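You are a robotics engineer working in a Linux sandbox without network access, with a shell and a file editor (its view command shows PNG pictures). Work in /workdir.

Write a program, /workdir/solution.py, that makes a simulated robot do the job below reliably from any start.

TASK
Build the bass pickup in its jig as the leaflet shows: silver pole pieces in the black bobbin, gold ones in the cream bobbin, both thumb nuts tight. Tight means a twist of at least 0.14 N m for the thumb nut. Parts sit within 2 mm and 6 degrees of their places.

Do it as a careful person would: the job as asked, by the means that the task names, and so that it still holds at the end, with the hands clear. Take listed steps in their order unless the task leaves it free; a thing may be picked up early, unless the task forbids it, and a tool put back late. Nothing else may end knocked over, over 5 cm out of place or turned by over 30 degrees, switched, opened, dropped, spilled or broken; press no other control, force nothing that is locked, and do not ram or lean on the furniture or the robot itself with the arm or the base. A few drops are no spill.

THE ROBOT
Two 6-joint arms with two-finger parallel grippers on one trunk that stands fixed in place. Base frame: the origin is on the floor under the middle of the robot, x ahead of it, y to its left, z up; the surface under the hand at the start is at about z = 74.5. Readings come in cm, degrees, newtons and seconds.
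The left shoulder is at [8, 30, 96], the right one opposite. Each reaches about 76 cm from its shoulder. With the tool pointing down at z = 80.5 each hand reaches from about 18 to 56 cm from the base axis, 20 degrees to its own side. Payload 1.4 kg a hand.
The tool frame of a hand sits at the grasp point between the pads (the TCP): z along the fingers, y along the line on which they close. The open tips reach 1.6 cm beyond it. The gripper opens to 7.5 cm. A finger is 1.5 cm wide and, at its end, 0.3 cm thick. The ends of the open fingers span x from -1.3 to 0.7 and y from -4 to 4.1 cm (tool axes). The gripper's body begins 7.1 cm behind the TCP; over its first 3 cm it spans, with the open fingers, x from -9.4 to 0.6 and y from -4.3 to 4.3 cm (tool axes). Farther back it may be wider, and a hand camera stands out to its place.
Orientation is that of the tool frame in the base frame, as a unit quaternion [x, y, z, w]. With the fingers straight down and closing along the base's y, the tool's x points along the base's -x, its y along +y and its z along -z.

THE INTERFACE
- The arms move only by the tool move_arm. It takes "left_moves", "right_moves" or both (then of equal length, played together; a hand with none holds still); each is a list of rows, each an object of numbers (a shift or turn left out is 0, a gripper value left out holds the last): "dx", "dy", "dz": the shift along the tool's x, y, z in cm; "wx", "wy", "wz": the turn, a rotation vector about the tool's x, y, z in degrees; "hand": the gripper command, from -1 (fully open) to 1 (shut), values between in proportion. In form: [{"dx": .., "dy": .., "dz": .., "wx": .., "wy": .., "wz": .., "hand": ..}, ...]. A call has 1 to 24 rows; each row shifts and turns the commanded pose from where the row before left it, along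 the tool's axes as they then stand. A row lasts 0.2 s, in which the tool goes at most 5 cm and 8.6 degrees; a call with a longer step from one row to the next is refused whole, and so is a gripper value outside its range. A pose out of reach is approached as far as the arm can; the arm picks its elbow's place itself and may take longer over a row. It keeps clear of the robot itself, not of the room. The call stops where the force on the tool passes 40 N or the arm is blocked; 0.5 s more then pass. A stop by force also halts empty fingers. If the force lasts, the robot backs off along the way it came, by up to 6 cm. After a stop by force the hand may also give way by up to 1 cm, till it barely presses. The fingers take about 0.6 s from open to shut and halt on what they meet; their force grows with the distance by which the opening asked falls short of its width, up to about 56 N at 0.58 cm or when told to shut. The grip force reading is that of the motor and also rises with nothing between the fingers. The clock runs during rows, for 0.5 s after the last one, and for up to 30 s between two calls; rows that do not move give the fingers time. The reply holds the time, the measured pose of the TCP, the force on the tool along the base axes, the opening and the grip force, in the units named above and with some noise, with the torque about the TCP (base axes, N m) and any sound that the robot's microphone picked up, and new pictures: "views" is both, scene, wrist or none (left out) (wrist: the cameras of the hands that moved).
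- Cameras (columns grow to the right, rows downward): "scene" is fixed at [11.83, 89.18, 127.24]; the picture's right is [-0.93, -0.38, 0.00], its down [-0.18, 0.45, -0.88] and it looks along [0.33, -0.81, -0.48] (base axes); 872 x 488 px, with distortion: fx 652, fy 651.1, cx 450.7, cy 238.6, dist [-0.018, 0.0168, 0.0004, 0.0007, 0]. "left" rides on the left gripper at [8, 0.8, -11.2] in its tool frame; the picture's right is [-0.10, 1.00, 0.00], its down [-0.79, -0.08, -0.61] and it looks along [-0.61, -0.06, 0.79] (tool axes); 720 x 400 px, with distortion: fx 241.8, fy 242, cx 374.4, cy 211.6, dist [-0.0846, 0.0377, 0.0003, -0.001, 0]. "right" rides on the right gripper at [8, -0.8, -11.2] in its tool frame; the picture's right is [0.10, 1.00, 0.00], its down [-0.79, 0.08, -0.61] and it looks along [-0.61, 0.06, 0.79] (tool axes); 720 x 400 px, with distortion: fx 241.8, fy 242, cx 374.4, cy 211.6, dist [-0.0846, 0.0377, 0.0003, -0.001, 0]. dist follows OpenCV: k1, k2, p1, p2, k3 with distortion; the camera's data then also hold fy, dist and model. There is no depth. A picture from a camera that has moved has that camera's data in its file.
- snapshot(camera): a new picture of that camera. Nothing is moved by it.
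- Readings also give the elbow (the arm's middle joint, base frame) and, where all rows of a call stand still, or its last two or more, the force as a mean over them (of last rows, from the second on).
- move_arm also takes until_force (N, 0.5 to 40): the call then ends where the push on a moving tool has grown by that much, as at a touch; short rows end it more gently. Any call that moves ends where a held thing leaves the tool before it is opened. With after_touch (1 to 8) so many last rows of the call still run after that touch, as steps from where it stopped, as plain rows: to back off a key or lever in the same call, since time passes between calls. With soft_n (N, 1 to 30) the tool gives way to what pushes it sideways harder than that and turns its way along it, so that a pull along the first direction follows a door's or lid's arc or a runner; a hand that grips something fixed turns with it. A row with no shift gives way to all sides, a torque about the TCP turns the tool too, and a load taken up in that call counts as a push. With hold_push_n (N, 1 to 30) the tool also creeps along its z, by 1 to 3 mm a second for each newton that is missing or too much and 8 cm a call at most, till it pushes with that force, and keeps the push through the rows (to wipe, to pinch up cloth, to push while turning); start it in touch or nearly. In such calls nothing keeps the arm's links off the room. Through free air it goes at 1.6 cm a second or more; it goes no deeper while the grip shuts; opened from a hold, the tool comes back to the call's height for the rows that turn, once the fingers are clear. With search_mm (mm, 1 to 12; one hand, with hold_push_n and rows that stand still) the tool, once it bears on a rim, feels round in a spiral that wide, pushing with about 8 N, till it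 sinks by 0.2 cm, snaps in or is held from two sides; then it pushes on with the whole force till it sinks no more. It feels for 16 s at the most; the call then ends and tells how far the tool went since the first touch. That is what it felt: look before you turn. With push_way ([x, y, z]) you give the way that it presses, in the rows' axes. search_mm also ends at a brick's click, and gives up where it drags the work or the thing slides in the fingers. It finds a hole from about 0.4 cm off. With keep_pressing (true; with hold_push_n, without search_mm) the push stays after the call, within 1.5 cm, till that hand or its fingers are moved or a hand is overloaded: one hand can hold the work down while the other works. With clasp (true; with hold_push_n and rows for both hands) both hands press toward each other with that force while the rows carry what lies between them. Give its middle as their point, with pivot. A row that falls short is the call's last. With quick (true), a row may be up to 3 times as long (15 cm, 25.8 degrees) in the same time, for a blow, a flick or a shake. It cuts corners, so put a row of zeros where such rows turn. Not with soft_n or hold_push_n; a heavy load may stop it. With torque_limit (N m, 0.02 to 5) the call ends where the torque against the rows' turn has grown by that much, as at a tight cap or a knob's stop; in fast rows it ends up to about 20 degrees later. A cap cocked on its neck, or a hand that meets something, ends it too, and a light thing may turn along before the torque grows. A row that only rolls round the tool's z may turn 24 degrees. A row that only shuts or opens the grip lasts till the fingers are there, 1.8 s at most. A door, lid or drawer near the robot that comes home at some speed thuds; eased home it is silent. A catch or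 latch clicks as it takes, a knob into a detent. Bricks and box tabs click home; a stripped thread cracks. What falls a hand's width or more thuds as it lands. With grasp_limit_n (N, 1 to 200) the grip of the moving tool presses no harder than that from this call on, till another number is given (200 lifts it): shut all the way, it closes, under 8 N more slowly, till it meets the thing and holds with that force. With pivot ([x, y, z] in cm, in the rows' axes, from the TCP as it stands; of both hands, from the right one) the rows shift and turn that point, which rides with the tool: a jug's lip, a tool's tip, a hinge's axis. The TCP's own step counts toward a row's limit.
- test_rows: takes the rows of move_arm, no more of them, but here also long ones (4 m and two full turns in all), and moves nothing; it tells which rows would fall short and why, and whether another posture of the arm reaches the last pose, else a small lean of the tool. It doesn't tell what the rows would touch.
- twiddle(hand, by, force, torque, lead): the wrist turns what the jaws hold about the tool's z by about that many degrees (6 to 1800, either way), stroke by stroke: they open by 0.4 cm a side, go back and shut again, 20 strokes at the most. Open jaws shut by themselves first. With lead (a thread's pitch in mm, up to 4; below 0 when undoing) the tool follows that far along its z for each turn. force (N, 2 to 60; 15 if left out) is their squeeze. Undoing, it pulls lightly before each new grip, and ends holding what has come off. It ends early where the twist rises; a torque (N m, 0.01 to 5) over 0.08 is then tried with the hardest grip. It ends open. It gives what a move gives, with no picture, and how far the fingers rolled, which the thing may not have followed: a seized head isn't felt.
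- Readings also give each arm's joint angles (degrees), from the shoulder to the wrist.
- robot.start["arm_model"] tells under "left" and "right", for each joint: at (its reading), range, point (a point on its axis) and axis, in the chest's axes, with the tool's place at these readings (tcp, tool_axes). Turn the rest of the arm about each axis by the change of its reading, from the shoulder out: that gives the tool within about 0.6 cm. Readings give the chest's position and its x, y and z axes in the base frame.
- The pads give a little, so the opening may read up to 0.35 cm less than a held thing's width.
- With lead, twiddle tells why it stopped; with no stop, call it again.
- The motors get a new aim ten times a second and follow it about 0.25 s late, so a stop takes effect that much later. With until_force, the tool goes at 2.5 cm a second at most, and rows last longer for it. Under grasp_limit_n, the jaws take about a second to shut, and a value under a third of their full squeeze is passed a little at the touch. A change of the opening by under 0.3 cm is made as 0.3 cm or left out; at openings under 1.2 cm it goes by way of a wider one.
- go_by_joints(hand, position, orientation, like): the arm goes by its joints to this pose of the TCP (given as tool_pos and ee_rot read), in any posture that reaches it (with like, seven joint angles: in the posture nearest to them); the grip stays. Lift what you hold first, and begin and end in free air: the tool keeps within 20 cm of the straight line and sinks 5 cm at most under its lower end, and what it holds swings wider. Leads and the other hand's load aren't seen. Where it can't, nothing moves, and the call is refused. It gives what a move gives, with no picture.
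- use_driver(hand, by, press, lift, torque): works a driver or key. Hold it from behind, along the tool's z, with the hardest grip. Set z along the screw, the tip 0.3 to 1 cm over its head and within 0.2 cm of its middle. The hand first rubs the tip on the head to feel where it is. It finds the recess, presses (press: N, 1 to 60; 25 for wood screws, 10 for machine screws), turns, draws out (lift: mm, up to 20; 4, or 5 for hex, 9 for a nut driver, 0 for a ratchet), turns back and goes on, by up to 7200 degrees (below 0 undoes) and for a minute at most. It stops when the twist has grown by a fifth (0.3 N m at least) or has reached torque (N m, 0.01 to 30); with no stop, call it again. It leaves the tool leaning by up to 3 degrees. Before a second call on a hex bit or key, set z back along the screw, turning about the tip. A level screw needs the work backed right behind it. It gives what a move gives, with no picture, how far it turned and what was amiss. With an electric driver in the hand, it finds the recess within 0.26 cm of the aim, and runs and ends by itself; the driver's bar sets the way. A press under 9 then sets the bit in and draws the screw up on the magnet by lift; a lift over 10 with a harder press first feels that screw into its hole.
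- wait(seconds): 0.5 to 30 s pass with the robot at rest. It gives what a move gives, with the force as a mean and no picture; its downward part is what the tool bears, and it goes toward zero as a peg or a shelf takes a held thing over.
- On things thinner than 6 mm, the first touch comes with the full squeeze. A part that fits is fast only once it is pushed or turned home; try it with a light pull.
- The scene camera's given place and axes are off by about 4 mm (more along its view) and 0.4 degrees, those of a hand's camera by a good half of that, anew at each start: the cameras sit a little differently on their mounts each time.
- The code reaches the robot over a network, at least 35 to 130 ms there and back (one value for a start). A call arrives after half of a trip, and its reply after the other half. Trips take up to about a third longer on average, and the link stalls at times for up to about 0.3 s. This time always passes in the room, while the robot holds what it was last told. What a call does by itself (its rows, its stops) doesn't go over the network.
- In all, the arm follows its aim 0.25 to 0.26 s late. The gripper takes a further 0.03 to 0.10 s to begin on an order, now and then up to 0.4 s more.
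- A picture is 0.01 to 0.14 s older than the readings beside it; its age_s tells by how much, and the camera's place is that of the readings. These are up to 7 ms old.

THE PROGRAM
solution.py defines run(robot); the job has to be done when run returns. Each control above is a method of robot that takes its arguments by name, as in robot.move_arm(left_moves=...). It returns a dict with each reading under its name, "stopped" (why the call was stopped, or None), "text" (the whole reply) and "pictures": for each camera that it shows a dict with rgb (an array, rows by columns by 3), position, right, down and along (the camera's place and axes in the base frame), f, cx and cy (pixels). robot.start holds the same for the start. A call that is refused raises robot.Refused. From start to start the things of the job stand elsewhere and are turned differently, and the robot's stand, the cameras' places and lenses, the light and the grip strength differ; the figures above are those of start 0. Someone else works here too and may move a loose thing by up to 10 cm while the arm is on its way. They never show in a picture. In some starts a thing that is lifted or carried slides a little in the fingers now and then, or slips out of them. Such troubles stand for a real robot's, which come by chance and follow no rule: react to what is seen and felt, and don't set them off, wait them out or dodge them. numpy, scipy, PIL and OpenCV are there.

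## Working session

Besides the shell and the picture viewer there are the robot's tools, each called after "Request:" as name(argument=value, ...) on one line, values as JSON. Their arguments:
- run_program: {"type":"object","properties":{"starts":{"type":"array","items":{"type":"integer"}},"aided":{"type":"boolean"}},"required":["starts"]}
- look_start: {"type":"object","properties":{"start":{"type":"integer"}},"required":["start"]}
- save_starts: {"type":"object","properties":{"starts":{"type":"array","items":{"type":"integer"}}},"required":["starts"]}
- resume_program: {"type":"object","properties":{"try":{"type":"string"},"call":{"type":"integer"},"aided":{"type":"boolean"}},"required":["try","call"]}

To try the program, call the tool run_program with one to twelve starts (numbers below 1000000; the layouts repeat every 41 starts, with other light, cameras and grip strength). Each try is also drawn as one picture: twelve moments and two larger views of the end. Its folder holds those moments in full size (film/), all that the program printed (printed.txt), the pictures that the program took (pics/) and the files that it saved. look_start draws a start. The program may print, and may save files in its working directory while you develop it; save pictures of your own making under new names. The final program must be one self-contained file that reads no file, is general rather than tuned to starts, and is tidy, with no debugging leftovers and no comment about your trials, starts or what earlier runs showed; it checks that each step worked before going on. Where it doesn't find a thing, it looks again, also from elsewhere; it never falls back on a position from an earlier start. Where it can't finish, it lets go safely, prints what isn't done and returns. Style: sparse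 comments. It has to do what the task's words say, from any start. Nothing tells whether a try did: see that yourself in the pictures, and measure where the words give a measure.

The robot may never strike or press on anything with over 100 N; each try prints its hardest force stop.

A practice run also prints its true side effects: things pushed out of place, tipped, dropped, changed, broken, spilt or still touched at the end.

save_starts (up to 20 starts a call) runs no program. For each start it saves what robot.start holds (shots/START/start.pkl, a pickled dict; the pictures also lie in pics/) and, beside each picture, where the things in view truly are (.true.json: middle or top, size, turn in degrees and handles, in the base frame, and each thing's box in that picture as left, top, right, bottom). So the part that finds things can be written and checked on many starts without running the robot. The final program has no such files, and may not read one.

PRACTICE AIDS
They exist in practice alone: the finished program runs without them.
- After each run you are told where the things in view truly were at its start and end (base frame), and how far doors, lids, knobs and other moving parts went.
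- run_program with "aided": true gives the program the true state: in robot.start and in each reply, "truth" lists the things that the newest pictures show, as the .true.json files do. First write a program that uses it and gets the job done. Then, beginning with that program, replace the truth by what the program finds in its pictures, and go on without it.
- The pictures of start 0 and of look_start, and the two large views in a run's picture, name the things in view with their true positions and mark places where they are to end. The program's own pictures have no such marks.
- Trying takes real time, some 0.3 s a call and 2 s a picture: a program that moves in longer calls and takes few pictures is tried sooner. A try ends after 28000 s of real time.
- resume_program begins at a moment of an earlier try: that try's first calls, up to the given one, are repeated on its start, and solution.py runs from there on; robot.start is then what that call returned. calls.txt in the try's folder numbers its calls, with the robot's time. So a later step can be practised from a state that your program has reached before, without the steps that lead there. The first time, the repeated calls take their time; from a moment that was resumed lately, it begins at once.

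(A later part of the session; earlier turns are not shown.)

```bash
cd /workdir; ls; wc -l src/*.py; cat src/kin.py src/cam.py src/edges.py
```

```text
exp
lg
old
pics
runs
shots
solution.py
src
start0
tmp
   256 src/arm.py
   280 src/bench.py
    89 src/board.py
    48 src/cam.py
    22 src/clear.py
    28 src/dbg.py
   219 src/detect.py
    47 src/dev.py
   114 src/edges.py
   266 src/job.py
    80 src/kin.py
    17 src/mont.py
    98 src/plan.py
    12 src/rect.py
   100 src/rig.py
    80 src/room.py
   206 src/shapes.py
    72 src/xp.py
  2034 total
import math

import cv2
import numpy as np
from scipy.spatial.transform import Rotation

note = print  # dev
SIDE = {"left": 1.0, "right": -1.0}
UPPER, FORE, FORE_BEND = 26.4, math.hypot(24.5, 6.0), math.degrees(math.atan2(6.0, 24.5))
DOWN = np.diag([-1.0, 1.0, -1.0])
JOINT_LOW, JOINT_HIGH = np.array([-100, -80, 0, -86, -80, -115]), np.array([100, 114, 168, 86, 80, 115])
JOINT_AXES, LONGEST = (2, 1, 1, 1, 0, 2), 50.9


def rot(v):
    return cv2.Rodrigues(np.radians(np.asarray(v, float)))[0]


def rotvec(R):
    return np.degrees(Rotation.from_matrix(R).as_rotvec())


def frame(R=None, p=(0, 0, 0)):
    T = np.eye(4)
    if R is not None:
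        T[:3, :3] = R
    T[:3, 3] = p
    return T


def inv(T):
    return frame(T[:3, :3].T, -T[:3, :3].T @ T[:3, 3])


def tool(yaw=0.0, lean=0.0, side=0.0):
    """Tool axes: fingers down, leaned forward about y, sideways about x, then turned about the vertical."""
    return rot([0, 0, yaw]) @ rot([side, 0, 0]) @ rot([0, -lean, 0]) @ DOWN


def joints(hand, T):
    """Joint angles (yaw, shoulder, elbow, pitch, wag, roll) and the stretch of the arm."""
    R, p = T[..., :3, :3], T[..., :3, 3]
    z = R[..., 2]
    w = p - 4.4 * R[..., 0] - 16.63 * z - [6.0, 30.0 * SIDE[hand], 96.0]
    a = np.arctan2(w[..., 1], w[..., 0])
    out = np.stack([np.cos(a), np.sin(a), 0 * a], -1)
    lat = np.stack([-np.sin(a), np.cos(a), 0 * a], -1)
    pitch = np.arctan2((z * out).sum(-1), -z[..., 2])
    wag = np.arcsin(np.clip((z * lat).sum(-1), -1, 1))
    r = np.hypot(w[..., 0], w[..., 1]) - 2.0 - 7.4 * np.sin(pitch)
    h = w[..., 2] + 7.4 * np.cos(pitch)
    d = np.hypot(r, h)
    dc = np.clip(d, 2.0, LONGEST + 0.2)
    bend = np.degrees(np.arccos((dc ** 2 - UPPER ** 2 - FORE ** 2) / (2 * UPPER * FORE)))
    shoulder = np.degrees(np.arctan2(r, h) - np.arccos((dc ** 2 + UPPER ** 2 - FORE ** 2) / (2 * UPPER * dc)))
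    elbow = bend + FORE_BEND
    wrist = 180.0 - shoulder - elbow - np.degrees(pitch)
    fwd = out * np.cos(pitch)[..., None] + np.sin(pitch)[..., None] * [0, 0, 1.0]
    roll = np.arctan2(-(R[..., 1] * fwd).sum(-1), -(R[..., 0] * fwd).sum(-1))
    return np.stack([np.degrees(a), shoulder, elbow, wrist, np.degrees(wag), np.degrees(roll)], -1), d


def hinge(axis, angle, at):
    """Poses that stand at a place and are turned by angles about one axis."""
    T, i, j = np.zeros(np.shape(angle) + (4, 4)), (axis + 1) % 3, (axis + 2) % 3
    T[..., axis, axis] = T[..., 3, 3] = 1
    T[..., i, i] = T[..., j, j] = np.cos(np.radians(angle))
    T[..., j, i] = np.sin(np.radians(angle))
    T[..., i, j], T[..., :3, 3] = -T[..., j, i], at
    return T


def forward(hand, q, links=False):
    """The tool's pose at joint angles q."""
    angles, T, chain = np.subtract(q, [0, 0, 90, 90, 0, 0]), np.eye(4), []
    for k, at in enumerate([(6.0, 30.0 * SIDE[hand], 96.0), (2, 0, 0), (0, 0, 26.4), (24.5, 0, 6), (0, 0, -7.4), (0, 0, 0)]):
        T = T @ hinge(JOINT_AXES[k], angles[..., k], at)
        chain.append(T)
    T = T @ frame(DOWN, (-4.4, 0, -16.63))
    return (T, chain) if links else T
import cv2
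from kin import *


class View:
    """A picture with its lens; T is the camera's pose in the frame that the caller works in."""

    def __init__(self, pic):
        self.rgb = pic["rgb"]
        self.img = cv2.GaussianBlur(self.rgb.astype(np.float32), (0, 0), 0.6)
        self.h, self.w = self.rgb.shape[:2]
        self.f = np.array([pic["f"], pic.get("fy", pic["f"])])
        self.c = np.array([pic["cx"], pic["cy"]])
        self.dist = np.array(pic.get("dist", np.zeros(5)), float)
        R = np.array([pic["right"], pic["down"], pic["along"]], float).T
        self.given = frame(Rotation.from_matrix(R).as_matrix(), pic["position"])
        self.T = self.given.copy()

    def pixels(self, Q):
        z = np.maximum(Q[..., 2], 0.3)
        x, y = np.clip(Q[..., 0] / z, -2.2, 2.2), np.clip(Q[..., 1] / z, -2.2, 2.2)
        k1, k2, p1, p2, k3 = self.dist
        r2 = x * x + y * y
        g = 1 + r2 * (k1 + r2 * (k2 + r2 * k3))
        u = x * g + 2 * p1 * x * y + p2 * (r2 + 2 * x * x)
        v = y * g + p1 * (r2 + 2 * y * y) + 2 * p2 * x * y
        return np.where((Q[..., 2] > 0.3)[..., None], np.stack([u, v], -1) * self.f + self.c, -1e4)

    def project(self, P, T=None):
        T = self.T if T is None else T
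        return self.pixels((np.asarray(P, float) - T[:3, 3]) @ T[:3, :3])

    def rays(self, uv):
        K = np.array([[self.f[0], 0, self.c[0]], [0, self.f[1], self.c[1]], [0, 0, 1]])
        stop = (cv2.TERM_CRITERIA_COUNT, 30, 0)
        n = cv2.undistortPointsIter(np.asarray(uv, float).reshape(-1, 1, 2), K, self.dist, None, None, stop)[:, 0]
        d = np.c_[n, np.ones(len(n))] @ self.T[:3, :3].T
        return d / np.linalg.norm(d, axis=1, keepdims=True)

    def on_plane(self, uv, z):
        d = self.rays(uv)
        return self.T[:3, 3] + d * ((z - self.T[2, 3]) / d[:, 2])[:, None]

    def sample(self, img, uv):
        uv = np.asarray(uv, np.float32)
        m = uv.reshape(-1, uv.shape[-2], 2) if uv.ndim > 2 else uv[None]
        out = cv2.remap(img, m[..., 0], m[..., 1], cv2.INTER_LINEAR, borderMode=cv2.BORDER_REPLICATE)
        return out.reshape(uv.shape[:-1] + img.shape[2:])
from cam import *


def unit(v):
    v = np.asarray(v, float)
    return v / np.maximum(np.linalg.norm(v, axis=-1, keepdims=True), 1e-9)


def lattice(*axes):
    return np.stack(np.meshgrid(*axes, indexing="ij"), -1).reshape(-1, len(axes))


def move(T, P):
    return np.asarray(P, float) @ T[:3, :3].T + T[:3, 3]


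def placed(T, P):
    """The points P at each of the poses T."""
    return P @ np.swapaxes(T[..., :3, :3], -1, -2) + T[..., None, :3, 3]


def segment(a, b, out, step=0.4, margin=0.15):
    """Edge samples as rows of (point, tangent, outward direction)."""
    a, b = np.asarray(a, float), np.asarray(b, float)
    length = np.linalg.norm(b - a)
    n = max(2, int(length / step))
    m = min(margin / length, 0.3)
    P = a + np.linspace(m, 1 - m, n)[:, None] * (b - a)
    return np.stack([P, np.tile((b - a) / length, (n, 1)), np.tile(out, (n, 1))], 1)


def rectangle(x0, x1, y0, y1, z, sign=1.0, step=0.4):
    return np.concatenate([segment((x0, y0, z), (x0, y1, z), (-sign, 0, 0), step), segment((x1, y0, z), (x1, y1, z), (sign, 0, 0), step),
                           segment((x0, y0, z), (x1, y0, z), (0, -sign, 0), step), segment((x0, y1, z), (x1, y1, z), (0, sign, 0), step)])


def circle(centre, r, n=20, sign=1.0):
    a = np.linspace(0, 2 * np.pi, n, endpoint=False)
    d = np.stack([np.cos(a), np.sin(a), 0 * a], 1)
    return np.stack([centre + r * d, d[:, [1, 0, 2]] * [-1, 1, 0], sign * d], 1)


def box_outline(eye, lo, hi, r=0.0, step=0.4):
    """The silhouette of a box whose edges are rounded by r."""
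    ends = np.array([np.add(lo, r), np.subtract(hi, r)])
    out = []
    for k in range(3):
        i, j = (k + 1) % 3, (k + 2) % 3
        for si in (0, 1):
            for sj in (0, 1):
                if ((eye[i] - ends[si, i]) * (2 * si - 1) > 0) == ((eye[j] - ends[sj, j]) * (2 * sj - 1) > 0):
                    continue
                a, b, o = ends[0].copy(), ends[1].copy(), np.zeros(3)
                a[i] = b[i] = ends[si, i]
                a[j] = b[j] = ends[sj, j]
                o[i], o[j] = 2 * si - 1, 2 * sj - 1
                n = unit(np.cross(b - a, a - eye))
                n *= np.sign(n @ o)
                out.append(segment(a + r * n, b + r * n, n, step))
    return np.concatenate(out)


def hits_box(eye, P, lo, hi, upto=1.0):
    d = P - eye
    d = np.where(np.abs(d) < 1e-9, 1e-9, d)
    a, b = (np.asarray(lo) - eye) / d, (np.asarray(hi) - eye) / d
    near, far = np.minimum(a, b).max(-1), np.maximum(a, b).min(-1)
    return (near < far) & (far > 0) & (near < upto)


def greenness(c):
    return (c[..., 1] - c[..., 0]) / (c[..., 1] + c[..., 0] + 12.0)


def is_felt(c):
    return (greenness(c) > 0.07) & (c[..., 1] > 0.88 * c[..., 2])


def is_wood(c):
    return (greenness(c) < 0.02) & (c[..., 0] > 1.2 * c[..., 2]) & (c[..., 0] > 45)


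def felt_border(inner, outer):
    return is_felt(outer) & is_wood(inner)


def in_picture(view, E):
    uv = view.project(E[:, 0])
    t = view.project(E[:, 0] + 0.05 * E[:, 1]) - uv
    n = unit(t[:, ::-1] * [1, -1])
    n *= np.sign(((view.project(E[:, 0] + 0.05 * E[:, 2]) - uv) * n).sum(1))[:, None]
    ok = (uv > 4).all(1) & (uv < [view.w - 5, view.h - 5]).all(1) & (np.linalg.norm(t, axis=1) > 0.03)
    return uv, n, ok


def seek(view, uv, n, reach, gate=None, least=8.0):
    """Offsets along n to the strongest nearby edges, and their contrast."""
    s = np.arange(-reach - 2.5, reach + 2.51, 0.5)
    at = uv[:, None] + s[None, :, None] * n[:, None]
    side = 0.8 * n[:, None, ::-1] * [1, -1]
    prof = (view.sample(view.img, at) + view.sample(view.img, at + side) + view.sample(view.img, at - side)) / 3
    g = np.linalg.norm(prof[:, 6:-2] - prof[:, 2:-6], axis=2)
    mid = g[:, 1:-1]
    score = mid * (mid >= g[:, :-2]) * (mid > g[:, 2:]) * (mid > least)
    if gate is not None:
        score = score * gate(prof[:, :-10], prof[:, 10:])
    k = np.argmax(np.sqrt(score) / (1 + (s[5:-5] / (0.7 * reach)) ** 2), 1)
    i = np.arange(len(k))
    a, b, c = g[i, k], g[i, k + 1], g[i, k + 2]
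    return s[5:-5][k] + 0.25 * np.clip((a - c) / np.minimum(a - 2 * b + c, -1e-6), -1, 1), score[i, k]


def hole_border(inner, outer):
    return is_wood(outer) & (inner[..., 0] < 0.7 * outer[..., 0])
```

```bash
cd /workdir; cat src/arm.py src/shapes.py
```

```text
from board import *

# A finger's outline as its camera sees it (tool axes, y from the pad outward).
FINGER = np.array([(0.825, 1.664, -4.2), (0.74, 0.629, -1.481), (0.717, 0.16, 1.219), (0.602, -0.055, 1.29), (-0.379, -0.072, 1.24),
                   (-1.572, -0.094, -0.206), (-3.648, 0.045, -2.523)])
SMALLEST_STEP = np.array([0.03, 0.04, 0.06, 0.08, 0.1, 0.3])
JITTER = np.array([0.05, 0.1, 0.08, 0.12, 0.12, 0.15])
FULL_OPENING = 7.5
BEAM = ((-20.0, -44.5, 70.0), (14.6, 44.5, 86.6))
HAND_CORNERS = np.r_[lattice([7.4, 10.7], [-2.1, 2.1], [-10.3, -13.2]), lattice([-9.4, 0.7], [-6.5, 6.5], [-5.5, -10.0])]


def finger_edges(width):
    out = []
    for s in (1, -1):
        Y = (FINGER + [0, width / 2, 0]) * [1, s, 1]
        ways = [(0, s, 0)] * 2 + [(0.6, 0, 0.8)] + [(0, -s, 0)] * 3
        out += [segment(a, b, way, 0.25) for a, b, way in zip(Y, Y[1:], ways)]
    return np.concatenate(out)


def finger_border(inner, outer):
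    top = inner.max(-1)
    return (np.ptp(inner, axis=-1) < 0.3 * top + 8) & (top < 110) & (outer.sum(-1) > 1.25 * inner.sum(-1))


def gravity_torques(hand, q):
    T, chain = forward(hand, q, True)
    p = [link[:3, 3] for link in chain]
    masses = [((p[1] + p[2]) / 2, 1.3, 1), ((p[2] + p[3]) / 2, 1.0, 2), (p[4], 0.7, 3), (move(T, [-4.4, 0, -11]), 0.9, 5)]
    return np.array([sum(np.cross(c - p[j], [0, 0, -0.0981 * m]) @ chain[j][:3, JOINT_AXES[j]] for c, m, last in masses if j <= last)
                     for j in range(6)])


def twist(T, origin):
    """The turn and shift, in outer axes, that take origin to T."""
    return np.r_[rotvec(T[:3, :3] @ origin[:3, :3].T), T[:3, 3] - origin[:3, 3]]


class Arm:
    """One arm. A Kalman filter learns from the pictures where the hand truly is for given readings.

    Its state: base (6), joint zeros (6), joint sag (6), joint play (6), camera mount (6), passing joint errors (6), zoom.
    """

    def __init__(self, robot, hand, board):
        self.robot, self.hand, self.board = robot, hand, board
        self.q, self.slack = None, np.zeros(6)
        self.passing = np.array([0.12, 0.12, 0.15, 0.2, 0.25, 0.25])
        self.x = np.r_[np.zeros(12), 0, 0.1, 0.1, 0.7, 0.7, 0, np.zeros(19)]
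        self.P = np.diag(np.r_[0.2, 0.2, 0.5, 0.8, 0.8, 0.4, [2.5] * 6, 0, 0.1, 0.15, 0.5, 0.8, 0, 0.1, 0.03, 0.03, 0.05, 0.15, 0.15,
                               [0.4] * 3, [0.4] * 3, self.passing, 0.7] ** 2)
        self.take(robot.start)
        self.command, self.lag, self.sag = None, np.array([0.27, 0.95, 0.52, 0.5, 0.53, 0.4]), np.array([0, -0.15, -0.13, 0, 0, 0])
        self.given_mount = inv(self.read) @ View(robot.start["pictures"][hand]).given
        self.mount, self.mount_spread = self.given_mount.copy(), np.diag([0.15, 0.15, 0.15, 0.45, 0.25, 0.5, 0.001]) ** 2

    def take(self, reply):
        self.reply, self.width = reply, reply[self.hand + "_grip_width"]
        s, a = SIDE[self.hand], reply[self.hand + "_joint angles"]
        q = np.array([-s * a[0], a[1], a[3], a[4], s * (a[5] - 90), s * a[6]])
        T, chain = forward(self.hand, q, True)
        J = np.radians([np.cross(link[:3, k], T[:3, 3] - link[:3, 3]) for link, k in zip(chain, JOINT_AXES)]).T
        q = q + J.T @ np.linalg.solve(J @ J.T + 0.04 * np.eye(3), reply[self.hand + "_tool_pos"] - T[:3, 3])
        self.read = forward(self.hand, q)
        if self.q is not None:
            self.slack = np.clip(self.slack + (q - self.q) / 0.25, -1, 1)
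            keep = np.ones(37)
            keep[30:36] = np.exp(-np.linalg.norm(q - self.q) / 40 - np.abs(q - self.q).clip(0, 1) / 8)
            self.x, self.P = self.x * keep, self.P * np.outer(keep, keep)
            self.P[30:36, 30:36] += np.diag(self.passing ** 2 * (1 - keep[30:36] ** 2))
        self.q = q

    def camera_at(self, q, x=None, torques=None):
        x = self.x if x is None else x
        torques = gravity_torques(self.hand, q) if torques is None else torques
        T = forward(self.hand, q + x[6:12] + x[12:18] * torques + x[18:24] * self.slack + x[30:36])
        return frame(rot(x[:3]), x[3:6]) @ inv(self.board) @ T @ self.given_mount @ frame(rot(x[24:27]), x[27:30])

    def tool_at(self, q):
        return self.camera_at(q) @ inv(self.mount)

    @property
    def pose(self):
        return self.tool_at(self.q)

    def reading_for(self, T):
        """The read pose at which the tool is truly at T."""
        read = self.board @ T
        for _ in range(4):
            read = read @ inv(self.tool_at(joints(self.hand, read)[0])) @ T
        return read

    def strain(self, T):
        """How awkward the arm's posture is with the tool at these poses; inf where it cannot get."""
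        x = self.x
        hand = self.mount @ inv(self.given_mount @ frame(rot(x[24:27]), x[27:30]))
        q, stretch = joints(self.hand, self.board @ inv(frame(rot(x[:3]), x[3:6])) @ T @ hand)
        q = q - x[6:12] - x[12:18] * gravity_torques(self.hand, [0, 45, 70, 45, 0, 0])
        spare = np.minimum(q - JOINT_LOW, JOINT_HIGH - q)[..., [0, 1, 3, 4, 5]].min(-1)
        cost = np.maximum(stretch - 45.5, 0) ** 2 / 6 + np.maximum(1 - spare / 12, 0) ** 2 * 2 + np.maximum(q[..., 2] - 140, 0) / 15
        fine = (stretch < LONGEST) & (spare > 0) & (q[..., 2] < JOINT_HIGH[2])
        P = placed(forward(self.hand, q[fine]), HAND_CORNERS)
        fine[fine] = np.maximum(P - BEAM[1], BEAM[0] - P).max(-1).min(-1) > 1.7
        return np.where(fine, cost, np.inf)

    def look(self, picture=None):
        """Takes a picture and learns the hand's place from the board in it."""
        view = View(picture or self.robot.snapshot(camera=self.hand)["pictures"][self.hand])
        torques = gravity_torques(self.hand, self.q)
        view.T, view.f = self.camera_at(self.q), view.f * (1 + self.x[36] / 100)
        H = np.zeros((7, 37))
        H[:6] = np.stack([twist(self.camera_at(self.q, self.x + d, torques), view.T) for d in 0.01 * np.eye(37)], 1) / 0.01
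        H[6, 36] = 1
        S = H @ self.P @ H.T + np.diag([0.03, 0.03, 0.03, 0.01, 0.01, 0.01, 0.01]) ** 2
        doubt = math.sqrt(np.trace(S[:3, :3])) * 4.2 + math.sqrt(np.trace(S[3:6, 3:6])) * 10
        change, spread, view.agree = fit_camera(view, S, max(2 * doubt, 10))
        view.spread, view.change = spread, change
        K = self.P @ H.T @ np.linalg.inv(S)
        self.x, self.P = self.x + K @ change, self.P - K @ (S - spread) @ K.T
        left = twist(view.T, self.camera_at(self.q))
        self.x = self.x + K @ np.r_[left, 0]
        if self.width > FULL_OPENING - 0.1:
            self.find_fingers(view)
        view.tool = view.T @ inv(self.mount)
        view.hands = [(view.tool, self.width)]
        return view

    def find_fingers(self, view):
        def measure(view, reach):
            E = finger_edges(self.width)
            uv, n, ok = in_picture(view, E)
            off, contrast = seek(view, uv, n, reach, finger_border)
            ok &= contrast > 0
            return E[ok, 0], (uv + off[:, None] * n)[ok], n[ok]

        seen, zoom, view.T = view.T, view.f, self.mount
        _, spread, agree = fit_camera(view, self.mount_spread, 60 * math.sqrt(self.mount_spread[5, 5]), measure)
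        if agree > 45:
            self.mount, self.mount_spread = view.T, spread + np.diag([0.01] * 6 + [0]) ** 2
        view.T, view.f = seen, zoom

    def play(self, commands, openings={}, **options):
        """Sends commanded poses (base frame) as rows, with openings by their numbers. Gives the reason if the call was stopped.

        The robot keeps two decimals of a row, so the command is followed in those too.
        """
        rows, last = [], self.command
        for number, T in enumerate(commands):
            start, d = last, twist(T, last)
            n = max(1, math.ceil(max(np.linalg.norm(d[:3]) / 8.3, np.linalg.norm(d[3:]) / 4.8)))
            for k in range(n):
                step = inv(last) @ shifted(start, d * (k + 1) / n)
                row = np.r_[step[:3, 3], rotvec(step[:3, :3])].round(2)
                rows.append(dict(zip(("dx", "dy", "dz", "wx", "wy", "wz"), row.tolist())))
                last = last @ frame(rot(row[3:]), row[:3])
            if number in openings:
                rows[-1]["hand"] = float(np.clip(1 - 2 * openings[number] / FULL_OPENING, -1, 1))
        for k in range(0, len(rows), 24):
            self.take(self.robot.move_arm(**{self.hand + "_moves": rows[k:k + 24]}, **options))
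            if self.reply["stopped"]:
                stopped = self.reply["stopped"]
                self.sync()
                return stopped
        self.command = last
        if max(joints(self.hand, T)[1] for T in commands) > LONGEST - 0.2:
            self.sync()
        return None

    def sync(self):
        """Makes the commanded pose known again."""
        self.command = self.read
        try:
            self.take(self.robot.go_by_joints(hand=self.hand, position=self.read[:3, 3].tolist(),
                                              orientation=Rotation.from_matrix(self.read[:3, :3]).as_quat().tolist()))
        except self.robot.Refused as refusal:
            print("Refused:", refusal)

    def drag(self, q):
        """How far each joint trails its command; the shoulder's friction grows with its load."""
        return self.lag * [1, 0.3 + 0.078 * abs(gravity_torques(self.hand, q)[1]), 1, 1, 1, 1]

    def follow(self, path, free=True, **options):
        """Leads the joints through the readings in path, each commanded ahead by what its friction holds it back."""
        lead = np.clip((joints(self.hand, self.command)[0] - self.q - self.sag) / self.drag(self.q), -1, 1)
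        lead = np.where(np.abs(path[-1] - self.q) < SMALLEST_STEP, 0, lead)
        commands, last, start = [], self.q, self.q
        for q in path:
            lead, last = np.clip(lead + (q - last) / SMALLEST_STEP * 2 * (np.abs(np.array(path) - start).max(0) > SMALLEST_STEP), -1, 1), q
            commands.append(forward(self.hand, q + lead * self.drag(q) + self.sag))
        stopped = self.play(commands, **options)
        if free and not stopped and np.linalg.norm(twist(forward(self.hand, last), self.read)[3:]) > 0.6:
            note("  short", last - self.q, self.q)
            self.sync()
            return "the arm fell short" if np.abs(last - self.q).max() > 4 else None
        if free and not stopped and last[2] > 50:
            short = np.clip(last - self.q, -0.5, 0.5) * (np.abs(lead) > 0.99) * (np.abs(self.q - start) > 1.0)
            self.lag, self.sag = np.clip(self.lag + 0.1 * short * lead, 0.1, 2.0), self.sag + 0.08 * short
        return stopped

    def joints_for(self, T):
        return np.clip(joints(self.hand, self.reading_for(T))[0], JOINT_LOW - 1, JOINT_HIGH + 1)

    def line(self, T, step=1.5, **options):
        start = self.pose
        d = twist(T, start)
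        n = max(1, math.ceil(max(np.linalg.norm(d[:3]) / (4 * step), np.linalg.norm(d[3:]) / step)))
        return self.follow([self.joints_for(shifted(start, d * k / n)) for k in range(1, n + 1)], **options)

    def sunk(self, q, point, height):
        """The joints q with the shoulder turned till a point of the tool is at this height."""
        q, step = q.copy(), np.array([0, 0.1, 0, 0, 0, 0])
        for _ in range(2):
            a, b = (move(self.tool_at(p), point)[2] for p in (q, q + step))
            q += step * (height - a) / (b - a)
        return q

    def sink(self, point, height):
        """Moves by the shoulder alone, so that the other joints stay where their friction holds them."""
        goal = self.sunk(self.q, point, height)
        n = 1 + int(abs(move(self.pose, point)[2] - height) / 0.3)
        return self.follow([self.q + (goal - self.q) * (k + 1) / n for k in range(n)], free=False)

    def aim(self, points, goals, tolerance=0.04, tries=10):
        """Inches a few joints till sinking will bring the points of the tool onto their goals. Gives the miss that is left."""
        points, goals = np.atleast_2d(points), np.atleast_2d(goals)
        middle, height, extra = points.mean(0), goals[:, 2].mean(), np.zeros(6)

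        def entry(q):
            return move(self.tool_at(self.sunk(q, middle, height)), points)[:, :2].ravel()

        for k in range(tries + 1):
            for more in (0.0, 0.2, 0.4):
                if not 0.15 < move(self.pose, middle)[2] - height < 1.0:
                    self.sink(middle, height + 0.5 + more)
            miss = goals[:, :2].ravel() - entry(self.q)
            worst = np.linalg.norm(miss.reshape(-1, 2), axis=1).max()
            if worst < tolerance or k == tries:
                return worst
            J = np.stack([entry(self.q + 0.1 * step) - entry(self.q) for step in np.eye(6)], 1) / 0.1
            rise = np.array([move(self.tool_at(self.q + 0.1 * step) - self.pose, middle)[2] for step in np.eye(6)]) / 0.1
            lever, plans = np.linalg.norm(J, axis=0) / math.sqrt(len(points)), []
            for chosen in ([5, 2], [5, 3], [0, 2], [0, 3], [5, 0]) if len(points) == 1 else ([0, 2, 5], [0, 3, 5], [0, 2, 4], [0, 3, 4]):
                d = np.zeros(6)
                d[chosen] = np.linalg.lstsq(J[:, chosen], miss, rcond=None)[0]
                d *= np.abs(d) * lever > 0.6 * tolerance
                plans.append((np.linalg.norm(miss - J @ d) + (d != 0) @ (JITTER * lever) + 0.2 * abs(rise @ d) + 0.02 * np.abs(d).sum(), d))
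            d, before = min(plans, key=lambda plan: plan[0])[1], self.q
            command = self.q + self.sag + d + np.sign(d) * (0.55 + extra) * self.drag(self.q)
            command[1] -= 0.4 * (k % 2)
            self.play([forward(self.hand, command)])
            extra = np.where((self.q - before) * d < 0.3 * d ** 2, extra + 0.2, 0)
            note("    aim %.2f" % worst, d, self.q - before)

    def grip(self, width, force=200):
        return self.play([self.command], {0: width}, grasp_limit_n=force)
from arm import *
from scipy.spatial import ConvexHull


class Prism:
    """An upright prism with a rounded rectangle for its section."""

    def __init__(self, hx, hy, r, z0, z1, bevel=0.0, step=0.3):
        self.core, self.r, self.z0, self.z1, self.bevel = np.array([hx - r, hy - r]), r, z0, z1, bevel
        P, N, n = [], [], max(2, round(r * 1.57 / min(step, 0.45 * r)))
        corners = self.core * [(1, 1), (-1, 1), (-1, -1), (1, -1), (1, 1)]
        for k in range(4):
            for a in np.pi / 2 * (k + (np.arange(n) + 0.5) / n):
                N.append((math.cos(a), math.sin(a)))
                P.append(corners[k])
            m = round(np.linalg.norm(corners[k + 1] - corners[k]) / step)
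            for t in (np.arange(m) + 0.5) / max(m, 1):
                N.append((-math.sin(np.pi / 2 * k), math.cos(np.pi / 2 * k)))
                P.append(corners[k] + t * (corners[k + 1] - corners[k]))
        self.normal = np.c_[N, np.zeros(len(N))]
        self.rim = np.c_[P, np.zeros(len(N))] + r * self.normal
        self.points = np.concatenate([self.rim + [0, 0, z0], self.rim + [0, 0, z1]])

    def across(self, P):
        d = np.abs(P[..., :2]) - self.core
        return np.linalg.norm(np.maximum(d, 0), axis=-1) + np.minimum(d.max(-1), 0) - self.r

    def distance(self, P):
        a, b = self.across(P), np.maximum(self.z0 - P[..., 2], P[..., 2] - self.z1)
        return np.hypot(np.maximum(a, 0), np.maximum(b, 0)) + np.minimum(np.maximum(a, b), 0)

    def outline(self, eye, creases=False):
        """The silhouette, and with creases the rim between the side and the end that faces the eye."""
        facing = ((eye - self.rim) * self.normal).sum(1) > 0
        along = self.normal[:, [1, 0, 2]] * [-1, 1, 0]
        out = []
        for z, s in ((self.z0, -1), (self.z1, 1)):
            rim, slant = self.rim + [0, 0, z], unit(self.normal + [0, 0, s])
            grazing = unit(np.cross(along, eye - rim))
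            grazing *= np.sign((grazing * slant).sum(1))[:, None]
            core = rim - self.bevel * (self.normal + [0, 0, s])
            on = facing != ((eye[2] - z) * s > 0)
            out.append(np.stack([core + self.bevel * grazing, along, slant], 1)[on])
            if creases and unit(eye - [0, 0, z])[2] * s > 0.25:
                out.append(np.stack([core + self.bevel * self.normal, along, self.normal], 1)[facing & ~on])
        if self.z1 - self.z0 > 0.5:
            for corner in np.unique(self.core * [(1, 1), (-1, 1), (-1, -1), (1, -1)], axis=0):
                d = eye[:2] - corner
                for s in (1, -1):
                    a = math.atan2(d[1], d[0]) + s * math.acos(self.r / max(np.linalg.norm(d), self.r))
                    n = np.array([math.cos(a), math.sin(a)])
                    if (n * corner >= 0).all():
                        p = corner + self.r * n
                        out.append(segment((*p, self.z0), (*p, self.z1), (*n, 0), 0.2))
        return np.concatenate(out)

    def skin(self, step):
        """Points of the surface, each with its outward normal times its share of the area."""
        half, height = self.core + self.r, self.z1 - self.z0
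        n = np.maximum(np.round(2 * half / step), 3)
        cap = lattice(*((np.arange(k) + 0.5) / k * 2 * h - h for k, h in zip(n, half)))
        cap = cap[self.across(cap) < 0]
        area = (4 * half.prod() - (4 - np.pi) * self.r ** 2) / len(cap)
        rows = [(*p, z, 0, 0, s * area) for p in cap for z, s in ((self.z0, -1), (self.z1, 1))]
        gap = np.linalg.norm(np.roll(self.rim, 1, 0) - np.roll(self.rim, -1, 0), axis=1) / 2
        along, levels = np.cumsum(gap), max(1, round(height / step))
        count = max(8, round(along[-1] / step))
        for level in range(levels):
            for k in np.searchsorted(along, (np.arange(count) + 0.25 + level % 2 / 2) / count * along[-1]):
                rows.append((*self.rim[k, :2], self.z0 + (level + 0.5) / levels * height, *self.normal[k] * along[-1] * height / count / levels))
        return np.array(rows)

    def hides(self, eye, P):
        d = unit(eye - P)
        dz = np.where(np.abs(d[:, 2]) < 1e-6, 1e-6, d[:, 2])
        t = np.sort(np.clip((np.array([self.z0 + 0.01, self.z1 - 0.01]) - P[:, 2:]) / dz[:, None], 0, 2 * (self.core.max() + self.r) + 1), 1)
        steps = t[:, :1] + (t[:, 1:] - t[:, :1]) * np.linspace(0, 1, 8)
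        return (t[:, 1] > t[:, 0]) & (self.across(P[:, None] + steps[..., None] * d[:, None]).min(1) < -0.02)


class Shape:
    def __init__(self, name, solids, holes=(), creases=False, details=None):
        self.name, self.solids, self.details = name, solids, details or solids
        self.holes = [(circle(c, r, 12, -1), np.sign(side)) for c, r, side in holes]
        self.creases = creases
        self.points = np.concatenate([s.points for s in solids])
        self.size = np.ptp(self.points, axis=0)
        self.radius = np.linalg.norm(self.points, axis=1).max()
        skin = np.concatenate([s.skin(0.3 + 0.08 * self.radius) for s in solids])
        self.skin = skin[np.min([s.distance(skin[:, :3] + 0.05 * unit(skin[:, 3:])) for s in solids], 0) > 0]

    def distance(self, P):
        return np.min([s.distance(P) for s in self.solids], 0)

    def edges(self, eye):
        """The edges that an eye at this place sees."""
        E = [s.outline(eye, self.creases and k == 0) for k, s in enumerate(self.details)]
        E += [h for h, side in self.holes if unit(eye - h[0, 0])[2] * side > 0.25]
        E = np.concatenate(E)
        if len(self.details) > 1:
            E = E[~np.any([s.hides(eye, E[:, 0]) for s in self.details], 0)]
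        return E


HOLE_ROW, ROW, STUD = (-2.85, -0.95, 0.95, 2.85), 1.19, 6.05
POLE = Shape("pole", [Prism(0.46, 0.46, 0.46, -1.1, 1.1, 0.14)], creases=True)
NUT = Shape("nut", [Prism(1.06, 1.06, 1.06, 0.51, 1.5, 0.04), Prism(0.48, 0.48, 0.48, -1.24, 0.51), Prism(0.72, 0.72, 0.72, -1.49, -1.24)],
            [((0, 0, -1.49), 0.2, -1)], creases=True)
BOBBIN = Shape("bobbin", [Prism(1.1, 4.41, 0.6, -0.65, 0.65)], [((0, y, 0.64 * s), 0.48, s) for y in HOLE_ROW for s in (1, -1)],
               details=[Prism(1.1, 4.41, 0.6, 0.47, 0.64), Prism(1.1, 4.41, 0.6, -0.64, -0.47), Prism(1.02, 4.33, 0.7, -0.47, 0.47)])
COVER = Shape("cover", [Prism(2.7, 4.88, 0.2, -1.0, 1.08, 0.05), Prism(0.9, 6.9, 0.22, -1.0, -0.74)],
              [((x, y, 1.08), 0.51, 1) for y in HOLE_ROW for x in (ROW, -ROW)] + [((0, y, -0.74), 0.26, 1) for y in (STUD, -STUD)])
STUD_POST = Shape("stud", [Prism(0.2, 0.2, 0.2, -0.65, 0.65, 0.08)])
RAILS_AT = Shape("rails", [Prism(2.5, 4.6, 0.05, -0.1, 0.38)]), frame(None, (0, 0, PLATE))


def hull_planes(points):
    return np.unique(ConvexHull(points).equations.round(4), axis=0)


FINGER_SOLID = np.array([(x, y, z) for x, t, z in ((0.65, 0.3, 1.6), (-0.6, 0.3, 1.6), (-1.9, 0.4, 0), (0.7, 1.7, -4.2), (0.7, 2.7, -6.5),
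                                                    (-3.9, 0.6, -2.3), (-9.4, 1.5, -5.5), (-9.4, 2.7, -7)) for y in (0, t)])
FINGER_PLANES = hull_planes(np.r_[FINGER, FINGER[3:] + [0, 0.25, 0], [(0.8, 2.8, -6.5), (0.8, 0.3, -6.5), (-9, 0.3, -6.5)]])
BODY_PLANES = hull_planes([(x, y, z) for x in (-9.4, 0.8) for y in (-6.6, 6.6) for z in (-6.0, -10.0)])


def behind(planes, eye, P, grow=0.0):
    """Whether the convex solid lies between the eye and each point."""
    a, b = planes[:, :3] @ eye + planes[:, 3] - grow, P @ planes[:, :3].T + planes[:, 3] - grow
    t = a / np.where(np.abs(a - b) < 1e-9, 1e-9, a - b)
    near, far = np.where(a > b, t, 0).max(1), np.where(a < b, t, 1).min(1)
    return (np.maximum(near, 0) < np.minimum(far, 1)) & ~((a > 0) & (b > 0)).any(1)


def behind_hand(tool_pose, width, eye, P, grow=0.08):
    back = inv(tool_pose)
    eye, P = move(back, eye), move(back, P)
    hidden = behind(BODY_PLANES, eye, P)
    for s in (1, -1):
        hidden |= behind(FINGER_PLANES, eye * [1, s, 1] - [0, width / 2, 0], P * [1, s, 1] - [0, width / 2, 0], grow)
    return hidden


def visible_edges(shape, T, view, others=()):
    eye = view.T[:3, 3]
    E = shape.edges(move(inv(T), eye))
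    W = np.stack([move(T, E[:, 0]), E[:, 1] @ T[:3, :3].T, E[:, 2] @ T[:3, :3].T], 1)
    uv, n, ok = in_picture(view, W)
    for tool_pose, width in view.hands:
        ok &= ~behind_hand(tool_pose, width, eye, W[:, 0])
    for lo, hi in RACKS + [BOARD, JIG]:
        ok &= ~hits_box(eye, W[:, 0] + [0, 0, 0.1], lo, hi)
    for other, at in others:
        back = inv(at)
        for solid in other.solids:
            ok &= ~solid.hides(move(back, eye), move(back, W[:, 0]))
    return E[ok, 0], uv[ok], n[ok]


def edge_scores(shape, poses, views, others=()):
    """How well each pose lies on edges in the views; the first pose decides which edges are in sight."""
    total = np.zeros(len(poses))
    for view in views:
        P, _, n = visible_edges(shape, poses[0], view, others)
        if len(P):
            every = slice(None, None, 1 + len(P) // 120)
            uv, n = view.project(np.float32(placed(poses, P[every]))), 1.3 * n[every]
            step = np.linalg.norm(view.sample(view.img, uv + n) - view.sample(view.img, uv - n), axis=-1)
            total += (step / (step + 15)).mean(1) * len(P)
    return total


def fit_part(shape, T, spread, views, reach, others=()):
    """Moves a part's pose onto its edges in the views. Gives the pose, its covariance and the share of edges found.

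    The spread is over turns and shifts along the outer axes; reach is how far off the pose may be, in cm.
    """
    prior, x, share = np.linalg.inv(spread), np.zeros(6), 0.0
    H = prior
    for r in [r for r in (1.0, 0.65, 0.42, 0.28, 0.18) if r < 1.25 * reach] + [0.12, 0.1]:
        found, total = [], 0
        for view in views:
            P, uv, n = visible_edges(shape, shifted(T, x), view, others)
            if len(P):
                pixels = max(1.5, r * view.f[0] / np.linalg.norm(T[:3, 3] - view.T[:3, 3]))
                off, contrast = seek(view, uv, n, pixels, least=5.0)
                on = contrast > 0
                found.append((view, P[on], (uv + off[:, None] * n)[on], n[on], contrast[on] / (contrast[on] + 10), pixels))
                total += len(P)
        if sum(len(f[1]) for f in found) < 6:
            return shifted(T, x), spread, 0.0

        def misses(x):
            at = shifted(T, x)
            return np.concatenate([((view.project(move(at, P)) - q) * n).sum(1) for view, P, q, n, _, _ in found])

        trust = np.concatenate([f[4] for f in found])
        pixels = np.concatenate([np.full(len(f[1]), f[5]) for f in found])
        for scale in (0.6, 0.35, 0.25):
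            e = misses(x)
            J = np.stack([misses(x + d) - e for d in 0.002 * np.eye(6)], 1) / 0.002
            w = trust / (1 + (e / (scale * pixels)) ** 2) / np.maximum(1.0, pixels / 2)
            H = J.T @ (J * w[:, None]) + prior
            x = x - np.linalg.solve(H, J.T @ (w * e) + prior @ x)
        share = (trust * np.exp(-(misses(x) / 0.7) ** 2)).sum() / total
    return shifted(T, x), np.linalg.inv(H), share
```

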